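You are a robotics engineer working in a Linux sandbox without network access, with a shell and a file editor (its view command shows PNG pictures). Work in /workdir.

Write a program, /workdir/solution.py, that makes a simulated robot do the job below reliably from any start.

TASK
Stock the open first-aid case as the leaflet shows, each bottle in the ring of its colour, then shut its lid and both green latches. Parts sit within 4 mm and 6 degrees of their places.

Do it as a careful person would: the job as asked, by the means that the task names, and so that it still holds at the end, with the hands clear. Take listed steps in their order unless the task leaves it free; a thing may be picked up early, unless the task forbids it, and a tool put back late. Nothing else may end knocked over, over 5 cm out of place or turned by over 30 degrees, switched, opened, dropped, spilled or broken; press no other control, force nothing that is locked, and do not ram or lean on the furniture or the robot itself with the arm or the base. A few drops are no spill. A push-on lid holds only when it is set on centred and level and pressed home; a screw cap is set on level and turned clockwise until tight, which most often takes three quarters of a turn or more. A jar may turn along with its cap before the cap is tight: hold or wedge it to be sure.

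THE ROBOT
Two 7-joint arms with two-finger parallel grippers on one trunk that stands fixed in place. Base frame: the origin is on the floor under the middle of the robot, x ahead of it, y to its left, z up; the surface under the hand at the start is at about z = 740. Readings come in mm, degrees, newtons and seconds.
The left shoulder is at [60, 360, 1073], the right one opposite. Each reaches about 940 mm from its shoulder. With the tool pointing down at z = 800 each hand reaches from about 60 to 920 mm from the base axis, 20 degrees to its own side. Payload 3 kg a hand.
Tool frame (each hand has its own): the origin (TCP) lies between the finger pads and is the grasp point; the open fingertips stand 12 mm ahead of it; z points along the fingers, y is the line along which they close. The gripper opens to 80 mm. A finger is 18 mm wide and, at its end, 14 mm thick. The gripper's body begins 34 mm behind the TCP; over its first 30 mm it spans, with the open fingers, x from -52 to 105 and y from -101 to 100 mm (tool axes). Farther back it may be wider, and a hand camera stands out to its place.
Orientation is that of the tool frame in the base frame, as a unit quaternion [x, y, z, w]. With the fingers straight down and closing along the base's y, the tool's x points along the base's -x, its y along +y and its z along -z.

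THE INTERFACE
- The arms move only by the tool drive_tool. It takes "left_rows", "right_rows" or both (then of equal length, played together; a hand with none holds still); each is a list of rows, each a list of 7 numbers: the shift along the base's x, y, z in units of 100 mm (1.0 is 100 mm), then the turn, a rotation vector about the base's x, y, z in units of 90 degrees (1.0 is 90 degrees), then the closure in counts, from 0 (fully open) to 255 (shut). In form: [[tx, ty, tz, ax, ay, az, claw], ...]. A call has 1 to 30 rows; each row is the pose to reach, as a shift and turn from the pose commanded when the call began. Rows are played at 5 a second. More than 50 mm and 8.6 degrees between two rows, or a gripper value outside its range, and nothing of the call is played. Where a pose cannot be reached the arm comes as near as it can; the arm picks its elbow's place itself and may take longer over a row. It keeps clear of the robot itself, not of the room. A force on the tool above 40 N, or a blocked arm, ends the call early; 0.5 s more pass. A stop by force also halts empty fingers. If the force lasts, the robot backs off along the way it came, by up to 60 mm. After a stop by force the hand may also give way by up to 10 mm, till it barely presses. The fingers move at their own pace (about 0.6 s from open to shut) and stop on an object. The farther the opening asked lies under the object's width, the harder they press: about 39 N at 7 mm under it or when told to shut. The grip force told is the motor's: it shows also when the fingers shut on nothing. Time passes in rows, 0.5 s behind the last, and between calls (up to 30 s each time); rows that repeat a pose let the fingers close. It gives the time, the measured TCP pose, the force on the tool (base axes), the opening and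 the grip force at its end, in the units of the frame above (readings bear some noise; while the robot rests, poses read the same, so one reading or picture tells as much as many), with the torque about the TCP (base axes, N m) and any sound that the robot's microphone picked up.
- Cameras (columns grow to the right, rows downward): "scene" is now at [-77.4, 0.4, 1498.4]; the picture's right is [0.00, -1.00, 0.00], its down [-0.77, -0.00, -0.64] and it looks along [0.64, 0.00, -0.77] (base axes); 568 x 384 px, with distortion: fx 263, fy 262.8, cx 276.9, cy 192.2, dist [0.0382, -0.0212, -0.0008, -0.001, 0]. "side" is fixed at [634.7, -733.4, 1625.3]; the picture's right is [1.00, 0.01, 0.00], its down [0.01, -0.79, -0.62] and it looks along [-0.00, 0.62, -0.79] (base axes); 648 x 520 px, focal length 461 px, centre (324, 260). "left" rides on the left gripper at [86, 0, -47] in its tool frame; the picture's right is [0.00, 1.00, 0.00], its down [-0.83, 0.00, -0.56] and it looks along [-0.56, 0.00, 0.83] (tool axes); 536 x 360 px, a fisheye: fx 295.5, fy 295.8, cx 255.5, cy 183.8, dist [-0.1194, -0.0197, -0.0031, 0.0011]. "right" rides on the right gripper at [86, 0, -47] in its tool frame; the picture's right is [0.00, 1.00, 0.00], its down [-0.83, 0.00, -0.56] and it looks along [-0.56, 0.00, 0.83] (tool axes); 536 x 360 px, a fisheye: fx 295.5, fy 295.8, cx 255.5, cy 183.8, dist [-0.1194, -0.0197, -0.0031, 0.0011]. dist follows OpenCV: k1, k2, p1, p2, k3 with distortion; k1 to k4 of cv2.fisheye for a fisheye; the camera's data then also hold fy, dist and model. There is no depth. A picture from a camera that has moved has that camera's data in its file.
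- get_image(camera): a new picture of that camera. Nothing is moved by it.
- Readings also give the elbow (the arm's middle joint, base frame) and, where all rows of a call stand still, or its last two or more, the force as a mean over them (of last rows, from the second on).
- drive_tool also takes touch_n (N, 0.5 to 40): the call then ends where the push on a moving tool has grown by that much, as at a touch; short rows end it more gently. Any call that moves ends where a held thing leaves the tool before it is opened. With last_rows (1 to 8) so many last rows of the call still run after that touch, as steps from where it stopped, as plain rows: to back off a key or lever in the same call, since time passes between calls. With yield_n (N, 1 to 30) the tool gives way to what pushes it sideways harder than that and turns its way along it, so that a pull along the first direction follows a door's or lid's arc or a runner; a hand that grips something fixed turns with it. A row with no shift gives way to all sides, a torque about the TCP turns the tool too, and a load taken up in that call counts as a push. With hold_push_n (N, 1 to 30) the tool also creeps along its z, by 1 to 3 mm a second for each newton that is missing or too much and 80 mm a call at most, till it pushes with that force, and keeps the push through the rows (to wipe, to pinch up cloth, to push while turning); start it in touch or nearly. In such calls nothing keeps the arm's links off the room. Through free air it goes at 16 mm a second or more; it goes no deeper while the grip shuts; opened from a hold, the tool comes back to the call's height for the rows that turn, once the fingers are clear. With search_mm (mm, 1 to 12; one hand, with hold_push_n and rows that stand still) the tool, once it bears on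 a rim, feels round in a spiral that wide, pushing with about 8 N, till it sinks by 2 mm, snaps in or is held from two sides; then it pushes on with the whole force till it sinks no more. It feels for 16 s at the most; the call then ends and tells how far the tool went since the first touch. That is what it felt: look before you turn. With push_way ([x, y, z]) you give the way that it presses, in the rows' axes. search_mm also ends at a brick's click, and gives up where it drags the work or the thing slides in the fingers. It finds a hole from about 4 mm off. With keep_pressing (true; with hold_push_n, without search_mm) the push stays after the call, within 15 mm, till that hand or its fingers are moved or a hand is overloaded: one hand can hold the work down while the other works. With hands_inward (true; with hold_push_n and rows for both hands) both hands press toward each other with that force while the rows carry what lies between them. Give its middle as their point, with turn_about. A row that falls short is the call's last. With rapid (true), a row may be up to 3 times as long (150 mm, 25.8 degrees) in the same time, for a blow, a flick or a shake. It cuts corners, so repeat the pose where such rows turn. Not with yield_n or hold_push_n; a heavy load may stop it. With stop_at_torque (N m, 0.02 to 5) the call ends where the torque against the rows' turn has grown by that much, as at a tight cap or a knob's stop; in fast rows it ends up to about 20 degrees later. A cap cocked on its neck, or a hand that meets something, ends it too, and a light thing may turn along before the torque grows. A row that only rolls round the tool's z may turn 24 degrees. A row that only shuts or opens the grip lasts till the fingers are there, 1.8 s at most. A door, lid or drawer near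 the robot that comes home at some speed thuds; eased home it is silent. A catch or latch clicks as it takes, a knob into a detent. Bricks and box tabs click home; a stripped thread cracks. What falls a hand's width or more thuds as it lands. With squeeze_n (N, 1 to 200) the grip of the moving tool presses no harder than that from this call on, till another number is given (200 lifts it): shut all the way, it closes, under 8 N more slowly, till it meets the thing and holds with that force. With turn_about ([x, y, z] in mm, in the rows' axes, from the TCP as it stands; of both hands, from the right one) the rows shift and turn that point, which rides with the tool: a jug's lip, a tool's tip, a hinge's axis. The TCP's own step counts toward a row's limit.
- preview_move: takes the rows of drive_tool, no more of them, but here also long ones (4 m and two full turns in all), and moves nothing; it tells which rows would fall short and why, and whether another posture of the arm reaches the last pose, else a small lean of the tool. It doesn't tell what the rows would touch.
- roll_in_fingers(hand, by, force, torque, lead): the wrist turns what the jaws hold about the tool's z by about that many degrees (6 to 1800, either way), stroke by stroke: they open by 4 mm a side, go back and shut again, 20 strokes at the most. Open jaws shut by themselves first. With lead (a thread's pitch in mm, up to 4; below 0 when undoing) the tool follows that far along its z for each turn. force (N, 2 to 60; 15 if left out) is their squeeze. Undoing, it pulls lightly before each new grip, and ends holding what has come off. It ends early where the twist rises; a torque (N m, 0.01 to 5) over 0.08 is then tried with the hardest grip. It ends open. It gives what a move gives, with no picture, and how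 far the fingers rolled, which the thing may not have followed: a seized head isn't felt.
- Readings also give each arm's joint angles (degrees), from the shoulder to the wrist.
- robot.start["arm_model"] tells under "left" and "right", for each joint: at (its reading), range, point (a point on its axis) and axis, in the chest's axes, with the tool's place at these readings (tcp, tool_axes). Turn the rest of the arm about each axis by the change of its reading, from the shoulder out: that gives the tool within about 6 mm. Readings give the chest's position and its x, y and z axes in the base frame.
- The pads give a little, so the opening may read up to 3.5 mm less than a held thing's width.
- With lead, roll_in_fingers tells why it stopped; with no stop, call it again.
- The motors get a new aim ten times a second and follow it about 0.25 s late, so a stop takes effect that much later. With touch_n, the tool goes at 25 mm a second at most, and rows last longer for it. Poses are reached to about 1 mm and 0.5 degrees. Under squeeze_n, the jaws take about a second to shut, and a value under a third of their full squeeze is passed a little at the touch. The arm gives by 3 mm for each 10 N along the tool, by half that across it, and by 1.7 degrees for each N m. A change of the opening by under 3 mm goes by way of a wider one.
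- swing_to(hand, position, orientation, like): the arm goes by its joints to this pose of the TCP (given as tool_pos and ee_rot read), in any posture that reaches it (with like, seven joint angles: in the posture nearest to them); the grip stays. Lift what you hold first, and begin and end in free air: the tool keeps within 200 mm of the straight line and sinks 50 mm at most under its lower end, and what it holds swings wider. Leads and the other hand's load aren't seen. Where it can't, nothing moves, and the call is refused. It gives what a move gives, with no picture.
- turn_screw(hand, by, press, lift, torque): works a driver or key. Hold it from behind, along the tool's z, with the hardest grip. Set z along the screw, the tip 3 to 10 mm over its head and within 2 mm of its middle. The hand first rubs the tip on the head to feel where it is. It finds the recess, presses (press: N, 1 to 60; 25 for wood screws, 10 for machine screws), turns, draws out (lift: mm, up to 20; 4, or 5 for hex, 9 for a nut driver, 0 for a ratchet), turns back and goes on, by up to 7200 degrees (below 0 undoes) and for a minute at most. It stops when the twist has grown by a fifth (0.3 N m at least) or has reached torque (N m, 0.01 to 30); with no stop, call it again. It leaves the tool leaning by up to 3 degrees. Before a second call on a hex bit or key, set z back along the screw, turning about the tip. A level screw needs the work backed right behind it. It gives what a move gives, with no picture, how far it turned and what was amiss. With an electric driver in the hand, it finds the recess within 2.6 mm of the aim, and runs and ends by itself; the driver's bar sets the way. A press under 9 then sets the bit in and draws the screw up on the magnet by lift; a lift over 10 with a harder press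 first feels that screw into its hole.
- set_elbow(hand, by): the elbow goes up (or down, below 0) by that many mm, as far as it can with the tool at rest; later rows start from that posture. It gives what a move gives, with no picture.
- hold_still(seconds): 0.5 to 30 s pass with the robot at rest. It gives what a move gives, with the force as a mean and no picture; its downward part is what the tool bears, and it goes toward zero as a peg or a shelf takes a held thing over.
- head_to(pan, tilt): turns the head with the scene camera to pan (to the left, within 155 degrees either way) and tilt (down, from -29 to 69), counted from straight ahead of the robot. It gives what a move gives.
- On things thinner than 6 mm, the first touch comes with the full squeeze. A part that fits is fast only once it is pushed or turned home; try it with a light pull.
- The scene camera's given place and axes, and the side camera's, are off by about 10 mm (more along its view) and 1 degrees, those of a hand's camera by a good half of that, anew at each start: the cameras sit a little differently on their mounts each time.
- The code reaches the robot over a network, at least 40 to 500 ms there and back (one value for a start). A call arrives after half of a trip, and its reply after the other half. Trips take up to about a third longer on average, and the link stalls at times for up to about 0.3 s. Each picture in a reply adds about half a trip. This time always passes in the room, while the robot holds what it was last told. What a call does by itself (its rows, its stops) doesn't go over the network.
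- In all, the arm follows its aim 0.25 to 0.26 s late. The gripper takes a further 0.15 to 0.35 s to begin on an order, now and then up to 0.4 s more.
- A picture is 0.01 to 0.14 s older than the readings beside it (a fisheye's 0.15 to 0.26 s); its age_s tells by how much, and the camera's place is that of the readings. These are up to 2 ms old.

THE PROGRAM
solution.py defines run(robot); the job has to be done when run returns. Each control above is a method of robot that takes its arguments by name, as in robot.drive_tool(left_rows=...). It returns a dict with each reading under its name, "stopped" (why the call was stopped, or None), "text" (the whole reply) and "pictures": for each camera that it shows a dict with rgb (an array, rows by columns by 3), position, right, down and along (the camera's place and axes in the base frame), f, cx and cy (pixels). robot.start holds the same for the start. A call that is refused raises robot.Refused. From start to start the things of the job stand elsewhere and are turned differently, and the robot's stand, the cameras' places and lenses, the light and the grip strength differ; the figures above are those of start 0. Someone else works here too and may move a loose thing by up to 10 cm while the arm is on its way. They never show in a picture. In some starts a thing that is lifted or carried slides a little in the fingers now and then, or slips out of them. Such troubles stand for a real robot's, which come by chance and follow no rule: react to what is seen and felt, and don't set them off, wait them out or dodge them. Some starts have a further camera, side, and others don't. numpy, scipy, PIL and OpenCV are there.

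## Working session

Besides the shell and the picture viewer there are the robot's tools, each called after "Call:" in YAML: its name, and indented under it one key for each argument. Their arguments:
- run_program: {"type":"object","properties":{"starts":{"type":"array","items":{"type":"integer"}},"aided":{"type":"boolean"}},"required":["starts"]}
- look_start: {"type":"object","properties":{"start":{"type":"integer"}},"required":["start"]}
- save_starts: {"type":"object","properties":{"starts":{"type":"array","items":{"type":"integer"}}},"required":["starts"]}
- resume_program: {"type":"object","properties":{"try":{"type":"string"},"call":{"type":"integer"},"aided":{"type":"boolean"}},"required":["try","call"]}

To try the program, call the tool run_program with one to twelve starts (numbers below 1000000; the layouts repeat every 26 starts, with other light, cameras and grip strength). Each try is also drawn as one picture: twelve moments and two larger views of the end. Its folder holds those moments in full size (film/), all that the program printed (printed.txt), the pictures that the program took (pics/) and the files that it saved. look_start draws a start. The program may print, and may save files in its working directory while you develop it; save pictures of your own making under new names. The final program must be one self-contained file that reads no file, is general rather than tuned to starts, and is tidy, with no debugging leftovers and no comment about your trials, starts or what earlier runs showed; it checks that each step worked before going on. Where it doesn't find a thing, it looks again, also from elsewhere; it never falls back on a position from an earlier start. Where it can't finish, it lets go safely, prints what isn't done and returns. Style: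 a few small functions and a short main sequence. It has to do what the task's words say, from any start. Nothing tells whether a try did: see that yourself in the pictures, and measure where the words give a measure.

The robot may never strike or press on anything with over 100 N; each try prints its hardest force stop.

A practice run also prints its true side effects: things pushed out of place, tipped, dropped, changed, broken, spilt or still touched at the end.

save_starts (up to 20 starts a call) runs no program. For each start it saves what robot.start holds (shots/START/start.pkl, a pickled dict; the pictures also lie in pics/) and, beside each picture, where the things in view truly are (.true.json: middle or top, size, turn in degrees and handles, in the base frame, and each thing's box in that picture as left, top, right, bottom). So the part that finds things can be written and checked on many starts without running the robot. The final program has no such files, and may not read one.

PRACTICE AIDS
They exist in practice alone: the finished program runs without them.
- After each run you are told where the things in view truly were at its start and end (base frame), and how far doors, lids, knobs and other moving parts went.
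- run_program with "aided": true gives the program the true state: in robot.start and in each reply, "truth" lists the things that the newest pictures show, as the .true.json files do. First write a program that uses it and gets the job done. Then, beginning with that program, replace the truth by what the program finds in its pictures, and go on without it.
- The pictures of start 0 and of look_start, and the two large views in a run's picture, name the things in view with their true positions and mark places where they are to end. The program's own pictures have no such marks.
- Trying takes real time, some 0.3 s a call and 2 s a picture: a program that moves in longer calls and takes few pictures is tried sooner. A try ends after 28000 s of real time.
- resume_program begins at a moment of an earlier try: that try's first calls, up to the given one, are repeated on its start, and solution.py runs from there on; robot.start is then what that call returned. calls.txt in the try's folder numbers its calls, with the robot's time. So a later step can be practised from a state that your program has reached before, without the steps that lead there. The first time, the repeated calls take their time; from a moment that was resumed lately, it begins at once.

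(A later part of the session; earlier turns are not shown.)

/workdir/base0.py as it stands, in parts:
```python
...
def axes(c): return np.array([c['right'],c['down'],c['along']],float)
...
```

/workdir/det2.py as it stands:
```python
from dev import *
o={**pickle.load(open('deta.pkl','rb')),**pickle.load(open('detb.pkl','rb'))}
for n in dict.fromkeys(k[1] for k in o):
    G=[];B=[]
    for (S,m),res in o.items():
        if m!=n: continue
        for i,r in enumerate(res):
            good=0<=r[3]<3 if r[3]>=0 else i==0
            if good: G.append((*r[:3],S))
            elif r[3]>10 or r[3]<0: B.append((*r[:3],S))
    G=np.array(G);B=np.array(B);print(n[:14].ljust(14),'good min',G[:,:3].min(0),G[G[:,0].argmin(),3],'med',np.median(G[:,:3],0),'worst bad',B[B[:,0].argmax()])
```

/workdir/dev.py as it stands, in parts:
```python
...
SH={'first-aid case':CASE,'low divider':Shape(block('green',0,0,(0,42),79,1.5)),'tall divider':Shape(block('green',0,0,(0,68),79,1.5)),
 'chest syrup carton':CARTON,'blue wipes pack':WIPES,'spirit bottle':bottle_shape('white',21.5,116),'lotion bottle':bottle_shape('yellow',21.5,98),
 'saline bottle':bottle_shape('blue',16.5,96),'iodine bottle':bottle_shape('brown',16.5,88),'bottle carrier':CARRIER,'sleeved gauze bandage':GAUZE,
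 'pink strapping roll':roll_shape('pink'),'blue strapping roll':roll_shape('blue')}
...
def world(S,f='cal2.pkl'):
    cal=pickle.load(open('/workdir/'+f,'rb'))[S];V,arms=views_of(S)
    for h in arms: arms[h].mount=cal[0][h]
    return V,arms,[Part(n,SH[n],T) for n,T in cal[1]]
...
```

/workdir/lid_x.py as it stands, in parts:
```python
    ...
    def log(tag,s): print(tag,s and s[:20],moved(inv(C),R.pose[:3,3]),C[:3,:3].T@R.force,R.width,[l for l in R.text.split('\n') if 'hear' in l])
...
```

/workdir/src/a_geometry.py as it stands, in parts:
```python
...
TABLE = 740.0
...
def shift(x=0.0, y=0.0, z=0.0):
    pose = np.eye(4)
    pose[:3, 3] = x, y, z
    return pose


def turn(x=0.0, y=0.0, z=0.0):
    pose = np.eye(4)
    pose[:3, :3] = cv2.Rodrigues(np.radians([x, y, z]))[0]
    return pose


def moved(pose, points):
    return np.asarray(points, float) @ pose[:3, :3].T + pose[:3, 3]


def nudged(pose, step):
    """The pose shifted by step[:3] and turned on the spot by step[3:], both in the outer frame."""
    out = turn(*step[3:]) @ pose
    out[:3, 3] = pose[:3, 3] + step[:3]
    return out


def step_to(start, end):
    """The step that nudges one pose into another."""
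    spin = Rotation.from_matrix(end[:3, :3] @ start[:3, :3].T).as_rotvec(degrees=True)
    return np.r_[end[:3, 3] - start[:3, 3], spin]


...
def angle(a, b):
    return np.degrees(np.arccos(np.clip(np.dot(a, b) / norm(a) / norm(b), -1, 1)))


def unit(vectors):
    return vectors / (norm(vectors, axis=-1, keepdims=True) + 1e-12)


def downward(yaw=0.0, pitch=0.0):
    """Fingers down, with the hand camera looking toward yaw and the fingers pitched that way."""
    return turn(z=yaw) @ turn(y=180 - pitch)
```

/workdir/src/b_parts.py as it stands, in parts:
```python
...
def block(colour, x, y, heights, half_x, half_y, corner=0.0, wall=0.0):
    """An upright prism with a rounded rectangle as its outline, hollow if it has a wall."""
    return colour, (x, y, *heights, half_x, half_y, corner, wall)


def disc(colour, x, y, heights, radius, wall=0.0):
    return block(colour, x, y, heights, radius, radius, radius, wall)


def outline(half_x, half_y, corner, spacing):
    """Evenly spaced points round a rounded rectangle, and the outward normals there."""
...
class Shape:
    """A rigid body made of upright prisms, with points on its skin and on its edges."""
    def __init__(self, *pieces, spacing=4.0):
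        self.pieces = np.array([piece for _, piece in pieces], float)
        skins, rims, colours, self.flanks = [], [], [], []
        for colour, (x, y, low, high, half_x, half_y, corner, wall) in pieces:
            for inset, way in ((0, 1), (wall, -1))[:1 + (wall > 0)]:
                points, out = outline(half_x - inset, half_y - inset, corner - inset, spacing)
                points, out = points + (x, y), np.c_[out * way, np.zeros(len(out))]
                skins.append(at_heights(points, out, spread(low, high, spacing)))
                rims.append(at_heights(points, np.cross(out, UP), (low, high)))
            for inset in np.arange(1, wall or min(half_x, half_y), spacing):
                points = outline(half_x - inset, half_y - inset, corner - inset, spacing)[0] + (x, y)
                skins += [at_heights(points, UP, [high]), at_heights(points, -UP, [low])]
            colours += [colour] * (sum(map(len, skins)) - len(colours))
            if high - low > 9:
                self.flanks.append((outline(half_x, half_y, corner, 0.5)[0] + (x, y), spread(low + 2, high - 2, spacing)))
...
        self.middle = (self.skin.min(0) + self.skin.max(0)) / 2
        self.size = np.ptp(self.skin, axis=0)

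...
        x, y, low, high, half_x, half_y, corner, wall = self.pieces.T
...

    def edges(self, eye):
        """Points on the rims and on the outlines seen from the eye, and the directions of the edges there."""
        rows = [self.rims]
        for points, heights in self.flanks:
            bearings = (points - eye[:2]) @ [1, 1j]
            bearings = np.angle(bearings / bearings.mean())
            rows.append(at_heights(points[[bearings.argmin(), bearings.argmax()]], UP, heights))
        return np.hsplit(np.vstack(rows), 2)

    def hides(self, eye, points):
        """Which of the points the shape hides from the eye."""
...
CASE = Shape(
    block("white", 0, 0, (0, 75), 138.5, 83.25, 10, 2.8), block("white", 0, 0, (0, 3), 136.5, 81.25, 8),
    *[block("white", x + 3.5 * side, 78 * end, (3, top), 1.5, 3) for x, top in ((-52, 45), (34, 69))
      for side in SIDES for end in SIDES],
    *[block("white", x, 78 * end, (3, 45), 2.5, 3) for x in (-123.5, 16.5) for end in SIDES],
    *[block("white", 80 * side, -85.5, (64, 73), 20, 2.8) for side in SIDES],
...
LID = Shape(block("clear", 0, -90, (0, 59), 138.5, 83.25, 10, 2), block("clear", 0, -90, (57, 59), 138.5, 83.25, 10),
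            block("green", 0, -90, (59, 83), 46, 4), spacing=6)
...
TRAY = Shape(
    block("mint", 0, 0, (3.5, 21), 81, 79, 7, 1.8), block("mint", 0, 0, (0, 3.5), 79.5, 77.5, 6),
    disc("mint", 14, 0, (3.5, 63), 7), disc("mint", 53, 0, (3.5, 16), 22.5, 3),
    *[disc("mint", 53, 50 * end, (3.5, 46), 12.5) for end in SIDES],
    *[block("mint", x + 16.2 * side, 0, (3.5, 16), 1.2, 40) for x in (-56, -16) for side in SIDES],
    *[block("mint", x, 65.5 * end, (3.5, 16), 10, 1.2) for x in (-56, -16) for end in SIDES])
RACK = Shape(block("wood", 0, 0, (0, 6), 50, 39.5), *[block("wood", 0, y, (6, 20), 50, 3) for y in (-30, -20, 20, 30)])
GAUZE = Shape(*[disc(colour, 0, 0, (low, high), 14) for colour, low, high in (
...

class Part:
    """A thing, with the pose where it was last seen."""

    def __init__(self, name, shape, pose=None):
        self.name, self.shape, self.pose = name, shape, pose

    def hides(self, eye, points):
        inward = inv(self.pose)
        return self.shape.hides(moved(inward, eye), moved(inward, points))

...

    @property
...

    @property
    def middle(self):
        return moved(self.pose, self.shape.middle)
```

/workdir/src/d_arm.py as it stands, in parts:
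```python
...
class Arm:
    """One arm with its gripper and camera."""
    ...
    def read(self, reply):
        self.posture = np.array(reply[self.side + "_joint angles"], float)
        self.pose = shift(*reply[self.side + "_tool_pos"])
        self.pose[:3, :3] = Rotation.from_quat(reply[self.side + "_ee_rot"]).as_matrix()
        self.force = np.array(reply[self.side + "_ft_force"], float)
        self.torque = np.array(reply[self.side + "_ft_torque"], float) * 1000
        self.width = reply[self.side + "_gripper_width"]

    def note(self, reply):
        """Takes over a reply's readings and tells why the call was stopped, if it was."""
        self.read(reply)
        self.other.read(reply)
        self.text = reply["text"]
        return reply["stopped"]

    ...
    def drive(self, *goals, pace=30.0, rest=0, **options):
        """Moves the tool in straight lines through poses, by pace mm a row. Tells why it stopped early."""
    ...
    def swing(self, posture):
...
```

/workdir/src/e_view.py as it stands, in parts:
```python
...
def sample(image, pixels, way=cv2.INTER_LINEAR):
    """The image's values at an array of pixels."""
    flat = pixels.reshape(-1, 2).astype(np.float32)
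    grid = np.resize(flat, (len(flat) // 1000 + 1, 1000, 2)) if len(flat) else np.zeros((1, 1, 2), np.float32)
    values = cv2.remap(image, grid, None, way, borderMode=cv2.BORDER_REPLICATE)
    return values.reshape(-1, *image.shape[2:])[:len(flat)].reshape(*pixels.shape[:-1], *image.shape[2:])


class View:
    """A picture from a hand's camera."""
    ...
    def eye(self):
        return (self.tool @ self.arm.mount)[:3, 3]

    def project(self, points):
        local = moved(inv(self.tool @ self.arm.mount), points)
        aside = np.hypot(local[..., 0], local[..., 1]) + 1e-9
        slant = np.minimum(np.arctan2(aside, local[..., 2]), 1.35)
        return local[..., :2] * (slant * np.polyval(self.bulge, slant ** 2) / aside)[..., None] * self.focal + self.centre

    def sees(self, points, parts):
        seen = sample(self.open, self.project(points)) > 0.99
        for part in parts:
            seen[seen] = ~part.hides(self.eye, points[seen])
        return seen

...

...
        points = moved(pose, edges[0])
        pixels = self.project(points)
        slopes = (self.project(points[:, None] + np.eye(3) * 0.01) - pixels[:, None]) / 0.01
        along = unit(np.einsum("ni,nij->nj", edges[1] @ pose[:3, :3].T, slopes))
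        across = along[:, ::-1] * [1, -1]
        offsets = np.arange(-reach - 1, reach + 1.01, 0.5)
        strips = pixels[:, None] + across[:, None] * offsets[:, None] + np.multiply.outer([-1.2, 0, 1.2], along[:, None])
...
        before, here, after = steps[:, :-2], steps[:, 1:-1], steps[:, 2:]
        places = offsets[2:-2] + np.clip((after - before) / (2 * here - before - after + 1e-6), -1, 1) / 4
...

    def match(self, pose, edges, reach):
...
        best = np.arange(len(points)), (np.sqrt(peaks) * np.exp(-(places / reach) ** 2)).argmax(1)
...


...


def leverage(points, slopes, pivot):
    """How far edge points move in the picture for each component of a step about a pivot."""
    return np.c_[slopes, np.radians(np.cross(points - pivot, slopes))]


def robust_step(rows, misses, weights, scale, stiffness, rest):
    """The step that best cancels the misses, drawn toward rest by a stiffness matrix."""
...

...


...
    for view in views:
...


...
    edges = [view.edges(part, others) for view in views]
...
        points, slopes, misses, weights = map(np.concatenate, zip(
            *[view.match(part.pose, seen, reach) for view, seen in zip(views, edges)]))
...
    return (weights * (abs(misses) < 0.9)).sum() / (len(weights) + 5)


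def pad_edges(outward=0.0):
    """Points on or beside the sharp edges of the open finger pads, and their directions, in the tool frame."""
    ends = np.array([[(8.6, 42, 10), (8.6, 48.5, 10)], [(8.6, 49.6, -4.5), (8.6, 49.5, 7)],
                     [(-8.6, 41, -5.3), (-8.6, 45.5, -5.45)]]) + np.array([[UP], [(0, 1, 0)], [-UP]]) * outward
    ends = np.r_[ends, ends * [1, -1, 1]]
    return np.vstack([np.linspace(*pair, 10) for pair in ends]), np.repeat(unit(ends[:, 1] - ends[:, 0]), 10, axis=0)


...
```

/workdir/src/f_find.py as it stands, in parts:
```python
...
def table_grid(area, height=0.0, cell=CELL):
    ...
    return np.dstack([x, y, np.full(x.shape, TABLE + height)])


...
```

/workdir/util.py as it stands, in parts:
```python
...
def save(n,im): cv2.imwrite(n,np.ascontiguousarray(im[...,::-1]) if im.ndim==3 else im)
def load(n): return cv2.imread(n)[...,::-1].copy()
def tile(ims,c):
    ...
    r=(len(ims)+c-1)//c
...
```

View /workdir/v/t.png

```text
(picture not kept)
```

```bash
cd /workdir && python - <<'EOF'
s=open('src/b_parts.py').read()
s=s.replace('''        self.skin, self.normals = np.hsplit(np.vstack(skins), 2)
        self.rims, self.colours = np.vstack(rims), np.array(colours)
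''','''        skin, normals = np.hsplit(np.vstack(skins), 2)
        bare = self.distance(skin + normals * 0.1) > 0
        self.skin, self.normals, self.colours = skin[bare], normals[bare], np.array(colours)[bare]
        self.rims = np.vstack(rims)
''')
s=s.replace('''    def edges(self, eye):''','''    def distance(self, points):
        """How far points are from the shape; negative inside."""
        x, y, low, high, half_x, half_y, corner, wall = self.pieces.T
        beyond = np.array([abs(points[:, :1] - x) - half_x, abs(points[:, 1:2] - y) - half_y]) + corner
        flat = norm(np.maximum(beyond, 0), axis=0) + np.minimum(beyond.max(0), 0) - corner
        beyond = np.array([np.where(wall > 0, np.maximum(flat, -flat - wall), flat),
                           np.maximum(low - points[:, 2:], points[:, 2:] - high)])
        return (norm(np.maximum(beyond, 0), axis=0) + np.minimum(beyond.max(0), 0)).min(1)

    def edges(self, eye):''')
s=s.replace('''("white", -61, -55), ("blue", -55, -45), ("white", -45, 45), ("blue", 45, 55), ("white", 55, 61))])''','''("white", -61, -55), ("blue", -55, -43.5), ("white", -43.5, 43.5), ("blue", 43.5, 55), ("white", 55, 61))])''')
s=s.replace('''CARTON = Shape(block("teal", 0, 0, (0, 40), 26, 71))
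WIPES = Shape(block("blue", 0, 0, (0, 29), 26, 61))''','''CARTON = Shape(block("teal", 0, 0, (0, 39.9), 26, 71), block("white", 0, 8, (39.9, 40.1), 26, 16.5),
               block("yellow", 0, -63.75, (39.9, 40.1), 26, 7.25))
WIPES = Shape(block("blue", 0, 0, (0, 28.7), 26, 61, 4), block("white", 0, 0, (28.7, 28.9), 20.3, 45.3))''')
open('src/b_parts.py','w').write(s)

s=open('src/e_view.py').read()
i=s.index('    def match');j=s.index('def leverage')
s=s[:i]+'''    def profiles(self, pose, edges, reach):
        """Reads the picture across a model's edges. Gives the model's points, how many pixels each moves across
        its edge for a step along each axis, and for each half pixel the strength and place of an edge there."""
        points = moved(pose, edges[0])
        pixels = self.project(points)
        slopes = (self.project(points[:, None] + np.eye(3) * 0.01) - pixels[:, None]) / 0.01
        along = unit(np.einsum("ni,nij->nj", edges[1] @ pose[:3, :3].T, slopes))
        across = along[:, ::-1] * [1, -1]
        offsets = np.arange(-reach - 1, reach + 1.01, 0.5)
        strips = pixels[:, None] + across[:, None] * offsets[:, None] + np.multiply.outer([-1.2, 0, 1.2], along[:, None])
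        colours = sample(self.rgb, strips, cv2.INTER_CUBIC).mean(0)
        steps = norm(colours[:, 2:] - colours[:, :-2], axis=2) / (colours[:, 1:-1].mean(2) + 30)
        before, here, after = steps[:, :-2], steps[:, 1:-1], steps[:, 2:]
        places = offsets[2:-2] + np.clip((after - before) / (2 * here - before - after + 1e-6), -1, 1) / 4
        peaks = np.where((here >= before) & (here > after), here, 0) * sample(self.usable, pixels)[:, None]
        return points, np.einsum("nij,nj->ni", slopes, across), peaks, places

    def match(self, pose, edges, reach):
        """Like profiles, but ends with the place of the likeliest edge for each point, and how sure that is."""
        points, slopes, peaks, places = self.profiles(pose, edges, reach)
        best = np.arange(len(points)), (np.sqrt(peaks) * np.exp(-(places / reach) ** 2)).argmax(1)
        return points, slopes, places[best], sureness(peaks[best])


def sureness(strength):
    return strength ** 2 / (strength ** 2 + 0.07 ** 2)


'''+s[j:]
i=s.index('FLAT = ');j=s.index('def pad_edges')
s=s[:i]+'''FLAT = np.array([6, 6, 0.01, 0.005, 0.005, 4])


def scan(part, views, others, freedom):
    """Tries many steps of the part at once, and takes the one that brings most of its edges onto the pictures'."""
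    steps = np.random.default_rng(0).uniform(-1, 1, (1200, 6)) * np.linspace(0, 1, 1200)[:, None] ** 0.2 @ freedom.T
    votes = np.zeros(len(steps))
    for view in views:
        edges = view.edges(part, others)
        points, slopes, peaks, _ = view.profiles(part.pose, [row[::len(row) // 400 + 1] for row in edges], 24)
        if len(points):
            gains = cv2.GaussianBlur(np.pad(sureness(peaks), ((0, 0), (6, 6))), (9, 1), 1.6)
            columns = np.round(2 * leverage(points, slopes, part.middle) @ steps.T).astype(int) + gains.shape[1] // 2
            votes += np.take_along_axis(gains, columns.clip(0, gains.shape[1] - 1), 1).sum(0)
    part.nudge(steps[votes.argmax()])


def refine(part, views, others, freedom=FLAT, axes=np.eye(3), scans=(1, 0.4)):
    """Moves the part till its edges lie on those in the pictures. Freedom tells about how far it may shift
    along and turn round each of the axes. Gives the share of its edges that were found."""
    freedom, first = np.kron(np.eye(2), axes) * freedom, part.centred
    for share in scans:
        scan(part, views, others, freedom * share)
    edges = [view.edges(part, others) for view in views]
    for reach in (3, 2, 1.5, 1.5):
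        points, slopes, misses, weights = map(np.concatenate, zip(
            *[view.match(part.pose, seen, reach) for view, seen in zip(views, edges)]))
        part.nudge(robust_step(leverage(points, slopes, part.middle), misses, weights, reach / 3,
                               inv(freedom @ freedom.T), step_to(part.centred, first)))
    return (weights * (abs(misses) < 0.9)).sum() / (len(weights) + 5)


'''+s[j:]
open('src/e_view.py','w').write(s)

s=open('src/b_parts.py').read()
s=s.replace('''    @property
    def middle(self):''','''    def nudge(self, step):
        self.pose = nudged(self.centred, step) @ shift(*-self.shape.middle)

    @property
    def centred(self):
        return self.pose @ shift(*self.shape.middle)

    @property
    def middle(self):''')
open('src/b_parts.py','w').write(s)
EOF
cat > t.py <<'EOF'
from dev import *
# colours relative to the case floor
o={**pickle.load(open('deta.pkl','rb')),**pickle.load(open('detb.pkl','rb'))};D={}
BE=Shape(disc('beige',0,0,(0,48),18.5))
for S in range(26):
    V,arms,ps=world(S);case=ps[0];lid=Part('l',LID,case.pose@shift(0,90,75)@turn(x=-104))
    if o[S,'beige'][0][1]>.5: ps.append(Part('beige',BE,o[S,'beige'][0][4]))
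    ps.append(Part('tray',TRAY,o[S,'tray'][0][4]))
    F=moved(case.pose,CASE.skin[(CASE.normals[:,2]>0)&(abs(CASE.skin[:,:2])<(110,55)).all(1)][::5])
    G=table_grid([(280,-520),(800,520)],cell=15).reshape(-1,3)
    for A in arms.values():
        W=[v for v in V if v.arm is A];A.white=np.median(np.vstack([sample(v.rgb,v.project(F[v.sees(F,[case,lid])])) for v in W]),0)
        for v in W:
            D.setdefault('wood',[]).append(sample(v.rgb,v.project(G[v.sees(G,ps+[lid])]))/A.white)
            D.setdefault('wood-lid',[]).append(sample(v.rgb,v.project(G[v.sees(G,ps)&lid.hides(v.eye,G)]))/A.white)
            for p in ps:
                for nm,sel in {'beige':[('btop',lambda P,N:(N[:,2]>0)&(norm(P[:,:2],axis=1)<14)),('bside',lambda P,N:(N[:,2]==0)&(abs(P[:,2]-24)<15))],'tray':[('mint',lambda P,N:(abs(P[:,:2])<65).all(1))],
                  'chest syrup carton':[('cream',lambda P,N:(N[:,2]>0)&(abs(P[:,1]-8)<13)&(abs(P[:,0])<22)),('cyel',lambda P,N:(N[:,2]>0)&(abs(P[:,1]+64)<5)&(abs(P[:,0])<22))],'spirit bottle':[('spirit',lambda P,N:P[:,2]>10)],'first-aid case':[('case',lambda P,N:(P[:,2]>10)&(P[:,2]<14))]}.get(p.name,[]):
                    k=sel(p.shape.skin,p.shape.normals);P=moved(p.pose,p.shape.skin[k][::3]);N=p.shape.normals[k][::3]@p.pose[:3,:3].T;P=P[(unit(v.eye-P)*N).sum(1)>.4]
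                    D.setdefault(nm,[]).append(sample(v.rgb,v.project(P[v.sees(P,ps+[lid])]))/A.white)
for k,L in D.items():
    l=np.log(np.vstack(L)+.04);F=np.c_[l[:,0]-l[:,1],l[:,2]-l[:,1],l.max(1)];print(k,*np.percentile(F,[5,25,50,75,95],axis=0).T)
EOF
python t.py
```

```text
wood [-0.1   0.22  0.24  0.25  0.27] [-0.47 -0.43 -0.41 -0.36 -0.07] [-0.84 -0.58 -0.41 -0.25 -0.07]
wood-lid [-0.37  0.04  0.1   0.14  0.19] [-0.36 -0.2  -0.13 -0.08 -0.03] [-0.89 -0.59 -0.46 -0.35 -0.2 ]
case [-0.02 -0.01 -0.01 -0.    0.13] [-0.17 -0.01 -0.    0.    0.01] [-0.8  -0.58 -0.45 -0.29 -0.13]
cream [-0.06 -0.02  0.    0.02  0.04] [-0.11 -0.08 -0.07 -0.06 -0.05] [-0.57 -0.32 -0.2  -0.12  0.  ]
cyel [0.07 0.12 0.14 0.15 0.17] [-0.65 -0.61 -0.56 -0.5  -0.38] [-0.51 -0.31 -0.2  -0.1   0.02]
spirit [-0.01  0.01  0.05  0.09  0.13] [-0.17 -0.11 -0.05 -0.01  0.01] [-0.84 -0.49 -0.31 -0.11  0.19]
btop [0.12 0.13 0.13 0.14 0.14] [-0.21 -0.2  -0.2  -0.19 -0.17] [-0.12  0.    0.06  0.12  0.2 ]
bside [0.18 0.2  0.21 0.23 0.25] [-0.37 -0.32 -0.29 -0.27 -0.24] [-0.99 -0.63 -0.51 -0.42 -0.32]
mint [-0.09 -0.04  0.03  0.04  0.26] [-0.44 -0.13 -0.07 -0.05 -0.03] [-0.94 -0.55 -0.31 -0.11  0.06]
```

```bash
cd /workdir && cat > src/f_find.py <<'EOF'
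# ---------------------------------------------------------------- finding things

HUES = {                                      # logs of red / green, blue / green and brightness, and their spreads
    "wood": (0.24, -0.41, -0.5, 0.05, 0.07, 0.5), "white": (0.01, -0.01, -0.1, 0.05, 0.07, 0.5),
    "mint": (-0.085, -0.055, -0.3, 0.04, 0.05, 0.6), "green": (-0.6, -0.58, -1.0, 0.25, 0.13, 0.7),
    "teal": (-0.65, -0.02, -1.3, 0.22, 0.1, 0.6), "blue": (-0.3, 0.34, -0.6, 0.22, 0.14, 0.7),
    "yellow": (0.16, -1.2, -0.2, 0.07, 0.4, 0.6), "brown": (0.48, -0.5, -1.3, 0.12, 0.2, 0.45),
    "pink": (0.36, -0.12, -0.5, 0.09, 0.08, 0.6), "beige": (0.135, -0.2, 0.08, 0.03, 0.04, 0.18)}
WHITE_OVER_WOOD = np.array([1.55, 1.88, 2.78])
WORKTOP = np.array([(200, -720), (1080, 760)])
CELL, LAYER = 4.0, 8.0


def table_grid(area, height=0.0, cell=CELL):
    x, y = np.meshgrid(*[np.arange(low, high, cell) for low, high in np.transpose(area)], indexing="ij")
    return np.dstack([x, y, np.full(x.shape, TABLE + height)])


def usual_colour(views, points, others):
    points = points.reshape(-1, 3)
    return np.median(np.vstack([sample(view.rgb, view.project(points[view.sees(points, others)])) for view in views]), axis=0)


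def likeness(view, rgb):
    """How much pixels look like each of the named colours, from 0 to 1."""
    logs = np.log(rgb / view.arm.white + 0.04, dtype=np.float32)
    traits = logs[..., 0] - logs[..., 1], logs[..., 2] - logs[..., 1], logs.max(-1)
    odds = np.stack([(1 + sum(((trait - hue[index]) / hue[index + 3]) ** 2 for index, trait in enumerate(traits)) / 4) ** -4
                     for hue in HUES.values()], axis=-1)
    return odds / (odds.sum(-1, keepdims=True) + 0.002)


def agreement(part, views, others):
    """How well the pictures show the part's colours where they would be in sight, from 0 to 1."""
    shape, stride = part.shape, len(part.shape.skin) // 1500 + 1
    points, normals = moved(part.pose, shape.skin[::stride]), shape.normals[::stride] @ part.pose[:3, :3].T
    expected = shape.colours[::stride, None] == np.array(list(HUES))
    alike, areas = np.zeros(len(HUES)), np.full(len(HUES), 1e-9)
    for view in views:
        facing = (unit(view.eye - points) * normals).sum(1) - 0.2
        seen = facing > 0
        seen[seen] = view.sees(points[seen], [part, *others])
        alike += facing[seen] @ (expected[seen] * likeness(view, sample(view.rgb, view.project(points[seen]))))
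        areas += facing[seen] @ expected[seen]
    return np.exp(np.average(np.log(alike / areas + 0.01), weights=np.sqrt(areas)))


class ColourMap:
    """For each spot over an area of the table, how much the pictures agree that it has a colour."""

    def __init__(self, views, area, screens=()):
        self.views, self.area, self.layers = views, area, {}
        self.stacks = [(likeness(view, view.rgb) * 255).astype(np.uint8) for view in views]
        self.trusts = [view.open.copy() for view in views]
        for (view, trust), part in product(zip(views, self.trusts), screens):
            hull = cv2.convexHull(view.project(moved(part.pose, part.shape.rims[:, :3])).astype(np.int32))
            trust *= cv2.fillConvexPoly(np.ones_like(trust), hull, 0.03)

    def layer(self, colour, level):
        if level not in self.layers:
            spots, total, whole = table_grid(self.area, level * LAYER), 0, 0.001
            for view, stack, trust in zip(self.views, self.stacks, self.trusts):
                pixels = view.project(spots)
                weight = sample(trust, pixels) * (400 / norm(spots - view.eye, axis=2).astype(np.float32)) ** 4
                total, whole = total + sample(stack, pixels) * weight[..., None], whole + weight
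            self.layers[level] = dict(zip(HUES, np.moveaxis(total, 2, 0).copy() / whole / 255))
        return self.layers[level][colour]

    def share(self, colour, points):
        """For each spot, how much of a colour the points meet when they are shifted there."""
        cells = np.round(points / (CELL, CELL, LAYER)).astype(int)
        (rows, columns), rim = self.layer(colour, cells[0, 2]).shape, abs(cells[:, :2]).max()
        total = np.zeros((rows + 2 * rim, columns + 2 * rim), np.float32)
        for row, column, level in cells:
            total[rim - row:, rim - column:][:rows, :columns] += self.layer(colour, level)
        return total[rim:, rim:][:rows, :columns] / len(cells)

    def guesses(self, shape, lie, yaws, allowed, count):
        """The likeliest poses of a shape that lies on the table in a given way: its colours
        should be where it is, and not round it."""
        points, chance = moved(lie, shape.skin), np.random.default_rng(0)
        upper = (shape.normals @ lie[2, :3] > -0.3) & (points[:, 2] > 1) & (shape.colours != "wood")
        colours, areas = np.unique(shape.colours[upper], return_counts=True)
        low, high = points[upper].min(0), points[upper].max(0)
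        around = outline(*((high - low)[:2] / 2 + 12), 12, 12)[0] + (low + high)[:2] / 2
        spots = table_grid(self.area)
        scores = np.tile(allowed(spots).astype(np.float32), (len(yaws), 1, 1))
        for colour, weight in zip(colours, areas ** 0.5 / (areas ** 0.5).sum()):
            inside = chance.choice(points[upper & (shape.colours == colour)], 80)
            outside = np.c_[around, np.full(len(around), np.percentile(inside[:, 2], 70))]
            for score, yaw in zip(scores, yaws):
                contrast = self.share(colour, moved(turn(z=yaw), inside)) - 0.7 * self.share(colour, moved(turn(z=yaw), outside))
                score *= np.maximum(contrast, 0.01) ** weight
        poses = []
        for _ in range(count):
            index, row, column = np.unravel_index(scores.argmax(), scores.shape)
            poses.append(shift(*spots[row, column]) @ turn(z=yaws[index]) @ lie)
            alike = abs((yaws - yaws[index] + 180) % 360 - 180) < 50
            scores[np.multiply.outer(alike, norm(spots - spots[row, column], axis=2) < 15 + (high - low)[:2].min() / 3)] = 0
        return poses


def nearest_views(views, point, others, count=4):
    """The pictures that show a point best."""
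    return sorted(views, key=lambda view: norm(view.eye - point) + 1000 * (not view.sees(point[None], [])[0])
                  + 400 * (not view.sees(point[None], others)[0]))[:count]


EOF
python - <<'EOF'
s=open('/workdir/src/b_parts.py').read()
s=s.replace('''RACK = Shape(block("wood", 0, 0, (0, 6), 50, 39.5), *[block("wood", 0, y, (6, 20), 50, 3) for y in (-30, -20, 20, 30)])
''','''RACK_PIECES = [block("wood", 0, 0, (0, 6), 50, 39.5), *[block("wood", 0, y, (6, 20), 50, 3) for y in (-30, -20, 20, 30)]]
RACK = Shape(*RACK_PIECES)
FULL_RACK = Shape(*RACK_PIECES, block("green", 0, -25, (6, 48), 79, 1.5), block("green", 0, 25, (6, 74), 79, 1.5))
BANDAGE = Shape(disc("wood", 0, 0, (0.2, 47.8), 18.5), *[disc("beige", 0, 0, ends, 18.5) for ends in ((0, 0.2), (47.8, 48))])
''')
open('/workdir/src/b_parts.py','w').write(s)
EOF
cat > det.py <<'EOF'
from dev import *
SH['tray']=TRAY;SH['beige']=BANDAGE;SH['rack']=FULL_RACK
def period(n): return 360 if n in('tray','bottle carrier','rack','chest syrup carton') else 5 if ('bottle' in n or 'roll' in n or n=='beige') else 180
out={}
for S in eval(sys.argv[1]):
    t0=time.time();V,arms,ps=world(S);ps.append(Part('rack',FULL_RACK,ps[1].pose@shift(0,25,-6)))
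    case=ps[0];lid=Part('l',LID,case.pose@shift(0,90,75)@turn(x=-104))
    for a in arms.values(): a.white=usual_colour([v for v in V if v.arm is a],moved(case.pose,table_grid([(-110,-55),(110,55)],3-TABLE,8)),[case,lid])
    M=ColourMap(V,WORKTOP,[case,lid]);line=[]
    w=cv2.morphologyEx((M.layer('wood',0)>.3).astype(np.uint8),cv2.MORPH_OPEN,np.ones((5,5)));c=max(cv2.findContours(w,0,1)[0],key=cv2.contourArea);T=cv2.morphologyEx(cv2.fillPoly(w*0,[c],1),cv2.MORPH_CLOSE,np.ones((51,51)),borderType=cv2.BORDER_REPLICATE)
    for n,sh in SH.items():
        if 'case' in n or 'divider' in n: continue
        lie=shift(z=14)@turn(x=90) if 'gauze' in n else shift();res=[]
        for P in M.guesses(sh,lie,np.arange(0,period(n),6),lambda s:T,5):
            p=Part(n,sh,P);W=nearest_views(V,p.middle,[case,lid]);e=refine(p,W,[case]);a=agreement(p,W,[case])
            dist=lambda p:min([norm((q.middle-p.middle)[:2])+(99*(angle(q.pose[:3,0],p.pose[:3,0])>10) if period(n)==360 else 0) for q in ps if q.name==n],default=-1);res.append((e*a,e,a,dist(p),p.pose,dist(Part(n,sh,P))))
        res.sort(key=lambda r:-r[0]);k=max(1,sum(q.name==n for q in ps))
        out[S,n]=res
        if any(r[3]>3 for r in res[:k]): print('  BAD',S,n,*np.array([r[:4]+r[5:] for r in res[:k+1]]))
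    print(S,round(time.time()-t0),end='; ',flush=True)
pickle.dump(out,open(f'det{sys.argv[2]}.pkl','wb'))
EOF
(python det.py 'range(0,13)' a > a.log 2>&1 & python det.py 'range(13,26)' b > b.log 2>&1; wait); cat a.log b.log | cut -c1-220 | head -40; python det2.py
```

```text
0 22;   BAD 1 pink strapping roll [  0.21   0.54   0.4  284.14 288.18] [0.18 0.49 0.37 3.23 0.86] [0.15 0.5  0.31 1.54 3.81]
1 26;   BAD 2 pink strapping roll [0.24 0.58 0.42 0.44 2.64] [  0.21   0.55   0.37 213.34 210.17] [0.19 0.63 0.3  0.55 3.45]
2 23;   BAD 3 blue strapping roll [0.47 0.69 0.68 3.64 1.2 ] [0.38 0.6  0.63 1.44 1.76] [  0.15   0.35   0.44 176.06 179.77]
3 25;   BAD 4 blue strapping roll [0.36 0.6  0.6  1.23 3.16] [0.34 0.56 0.6  3.02 3.28] [  0.22   0.42   0.52 140.84 138.3 ]
4 23; 5 21; 6 22; 7 23; 8 23;   BAD 9 blue strapping roll [0.54 0.76 0.71 1.03 1.63] [  0.21   0.43   0.47 155.9  156.99] [  0.18   0.42   0.43 229.49 231.34]
9 21;   BAD 10 blue strapping roll [0.38 0.61 0.63 3.86 2.42] [0.32 0.62 0.51 3.43 2.47] [ 0.14  0.36  0.39 68.07 69.75]
10 20;   BAD 11 pink strapping roll [0.32 0.66 0.48 0.72 2.28] [0.25 0.64 0.39 3.   2.26] [  0.16   0.43   0.36 380.04 372.17]
11 21; 12 23;   BAD 13 blue wipes pack [ 0.37  0.64  0.57 15.28  6.72] [ 0.28  0.52  0.53 32.71 31.38]
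  BAD 13 blue strapping roll [0.43 0.67 0.63 3.92 2.63] [0.35 0.62 0.56 2.52 2.12] [  0.21   0.39   0.55 714.98 720.93]
13 23;   BAD 14 pink strapping roll [0.2  0.52 0.38 1.01 0.65] [  0.15   0.54   0.28 104.85 108.88] [0.12 0.48 0.25 2.78 2.53]
  BAD 14 blue strapping roll [0.37 0.62 0.6  3.08 1.75] [0.28 0.55 0.51 2.15 1.52] [ 0.13  0.32  0.41 87.18 85.3 ]
14 23;   BAD 15 pink strapping roll [0.23 0.61 0.37 3.09 2.12] [0.22 0.62 0.36 0.92 0.94] [ 0.16  0.7   0.23 81.58 84.64]
15 23;   BAD 16 rack [  0.19   0.33   0.57   6.72 109.26] [  0.15   0.29   0.51 142.45 139.34]
16 24; 17 23; 18 21; 19 23; 20 23; 21 21; 22 19; 23 21;   BAD 24 pink strapping roll [0.21 0.56 0.37 4.76 3.55] [0.2  0.56 0.35 2.43 2.61] [  0.12   0.59   0.21 185.67 184.87]
  BAD 24 blue strapping roll [0.37 0.6  0.62 3.82 0.91] [0.27 0.58 0.47 3.16 1.72] [  0.19   0.36   0.53 674.51 682.46]
24 19; 25 18; 
chest syrup ca good min [0.49 0.69 0.65] 14.0 med [0.67 0.91 0.75] worst bad [0.41 0.7  0.58 5.  ]
blue wipes pac good min [0.15 0.3  0.49] 9.0 med [0.62 0.8  0.76] worst bad [ 0.37  0.64  0.57 13.  ]
spirit bottle  good min [0.29 0.48 0.59] 10.0 med [0.43 0.61 0.72] worst bad [0.35 0.42 0.83 2.  ]
lotion bottle  good min [0.36 0.51 0.69] 1.0 med [0.44 0.58 0.8 ] worst bad [0.3  0.45 0.67 0.  ]
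saline bottle  good min [0.35 0.52 0.66] 14.0 med [0.5  0.65 0.77] worst bad [ 0.29  0.46  0.63 19.  ]
iodine bottle  good min [0.33 0.51 0.61] 1.0 med [0.46 0.63 0.75] worst bad [0.2  0.52 0.38 8.  ]
bottle carrier good min [0.33 0.65 0.47] 17.0 med [0.46 0.76 0.61] worst bad [ 0.08  0.44  0.19 16.  ]
sleeved gauze  good min [0.17 0.33 0.49] 9.0 med [0.65 0.84 0.77] worst bad [0.3  0.42 0.71 8.  ]
pink strapping good min [0.12 0.43 0.25] 14.0 med [0.23 0.59 0.37] worst bad [0.21 0.54 0.4  1.  ]
blue strapping good min [0.19 0.55 0.35] 25.0 med [0.42 0.68 0.63] worst bad [0.22 0.43 0.52 8.  ]
tray           good min [0.42 0.47 0.72] 14.0 med [0.56 0.66 0.86] worst bad [ 0.44  0.5   0.88 22.  ]
beige          good min [0.12 0.6  0.2 ] 6.0 med [0.47 0.8  0.59] worst bad [ 0.12  0.65  0.19 19.  ]
rack           good min [0.35 0.49 0.67] 23.0 med [0.53 0.62 0.87] worst bad [0.41 0.54 0.75 6.  ]
```

```bash
cd /workdir && cat >> dev.py <<'EOF'
def close7():
    _,arms,ps=world(7);V=[]
    for c in pickle.load(open('/workdir/runs/006_start7/pics.pkl','rb')):
        if c['side'] in arms: A=arms[c['side']];A.pose=shift(*c['p']);V.append(View(c,A))
    return V,arms,ps
def zoom(v,p,others=(),size=260,marks=True,gain=1.4):
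    u=v.project(moved(p.pose,p.shape.rims[:,:3]));c=(u.min(0)+u.max(0))/2;k=size/(np.ptp(u,axis=0).max()*1.25)
    im=cv2.warpAffine(v.rgb,np.array([[k,0,size/2-k*c[0]],[0,k,size/2-k*c[1]]]),(size,size),flags=cv2.INTER_CUBIC);im=(im*gain).clip(0,255).astype(np.uint8)
    if marks:
        for q in v.project(moved(p.pose,v.edges(p,others)[0])): cv2.circle(im,tuple(np.round((q-c)*k+size/2).astype(int)),1,(255,0,0) if 'pink' not in p.name else (0,255,0),-1)
    return im[::-1,::-1].copy()
EOF
cat > t.py <<'EOF'
from dev import *
V,arms,ps=close7();ims=[]
for p in ps:
    if 'roll' in p.name or p.name.endswith('bottle'):
        W=nearest_views(V,p.middle,ps[:1],3);print(p.name,refine(p,W,[],scans=()));ims+=[zoom(v,p,size=240) for v in W]
o={**pickle.load(open('deta.pkl','rb')),**pickle.load(open('detb.pkl','rb'))}
for S,n in ((3,'blue strapping roll'),(1,'pink strapping roll'),(13,'blue wipes pack'),(16,'rack')):
    V,arms,ps=world(S);p=Part(n,SH.get(n,FULL_RACK),o[S,n][0][4]);ims+=[zoom(v,p,size=240) for v in nearest_views(V,p.middle,ps[:1],3)]
save('v/t.png',tile(ims,6))
EOF
python t.py
```

```text
spirit bottle 0.4789412
lotion bottle 0.6086117
saline bottle 0.6025565
iodine bottle 0.48386717
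pink strapping roll 0.81462187
pink strapping roll 0.83011955
blue strapping roll 0.8985851
blue strapping roll 0.8775722
```

View /workdir/v/t.png

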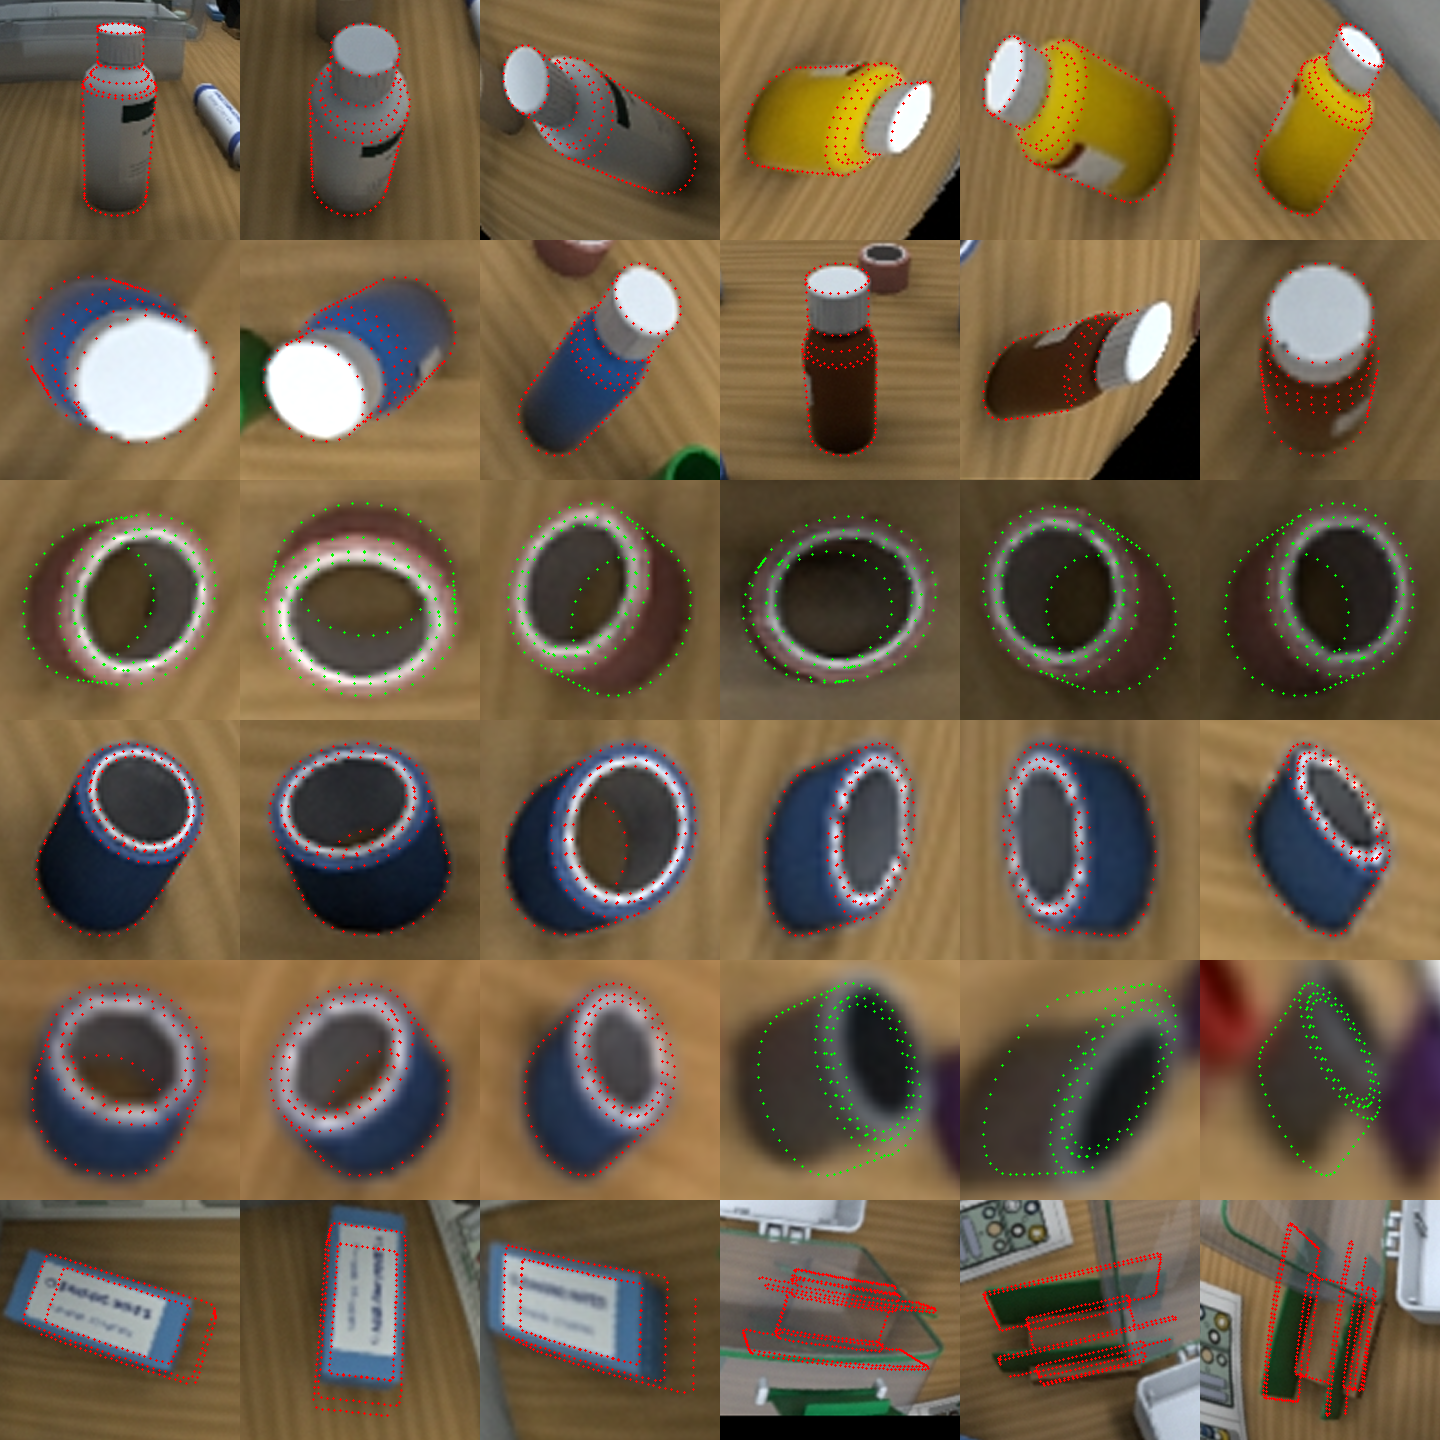

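```bash
cd /workdir && cat > x.py <<'EOF'


np.set_printoptions(suppress=True,precision=2,linewidth=200)
def run(robot):
    L,R=Arm(robot,'left'),Arm(robot,'right');L.other,R.other=R,L
    R.drive(shift(500,-300,1000)@downward(0))
    def seq(name,steps,n=1,hold=0,**kw):
        T=R.pose;E=[];c=np.zeros(6)
        for s in steps:
            rows=[[s[0]*k/n/100,s[1]*k/n/100,s[2]*k/n/100,0,0,0,0] for k in list(range(1,n+1))+[n]*hold]
            R.note(robot.drive_tool(right_rows=rows,**kw));c[:3]+=s;E.append(step_to(T,R.pose)-c)
        E=np.array(E);print(name,'x',E[:,0],'y',E[:,1],'sd',E.std(0))
    seq('zero',[(0,0,0)]*6)
    seq('dz',[(0,0,-2)]*8)
    seq('dz hold',[(0,0,-2)]*8,hold=5)
    seq('dz.2',[(0,0,-.2)]*8)
    seq('dx.2',[(.2,0,0)]*8)
    seq('dz touch',[(0,0,-4)]*8,n=4,touch_n=4)
    seq('updown',[(0,0,10),(0,0,-10)]*4,n=4)
    o=robot.hold_still(seconds=.5);print(o['right_tool_pos'],o['right_ee_rot'],o['right_joint angles'],[k for k in o])
    t=o['time_s'];q=R.posture+[30,0,0,0,0,0,90];R.swing(q);print(R.posture-q,R.text[:20],t)
EOF
cat src/a_geometry.py src/c_kin.py src/d_arm.py x.py > solution.py
```

```text
(no output)
```

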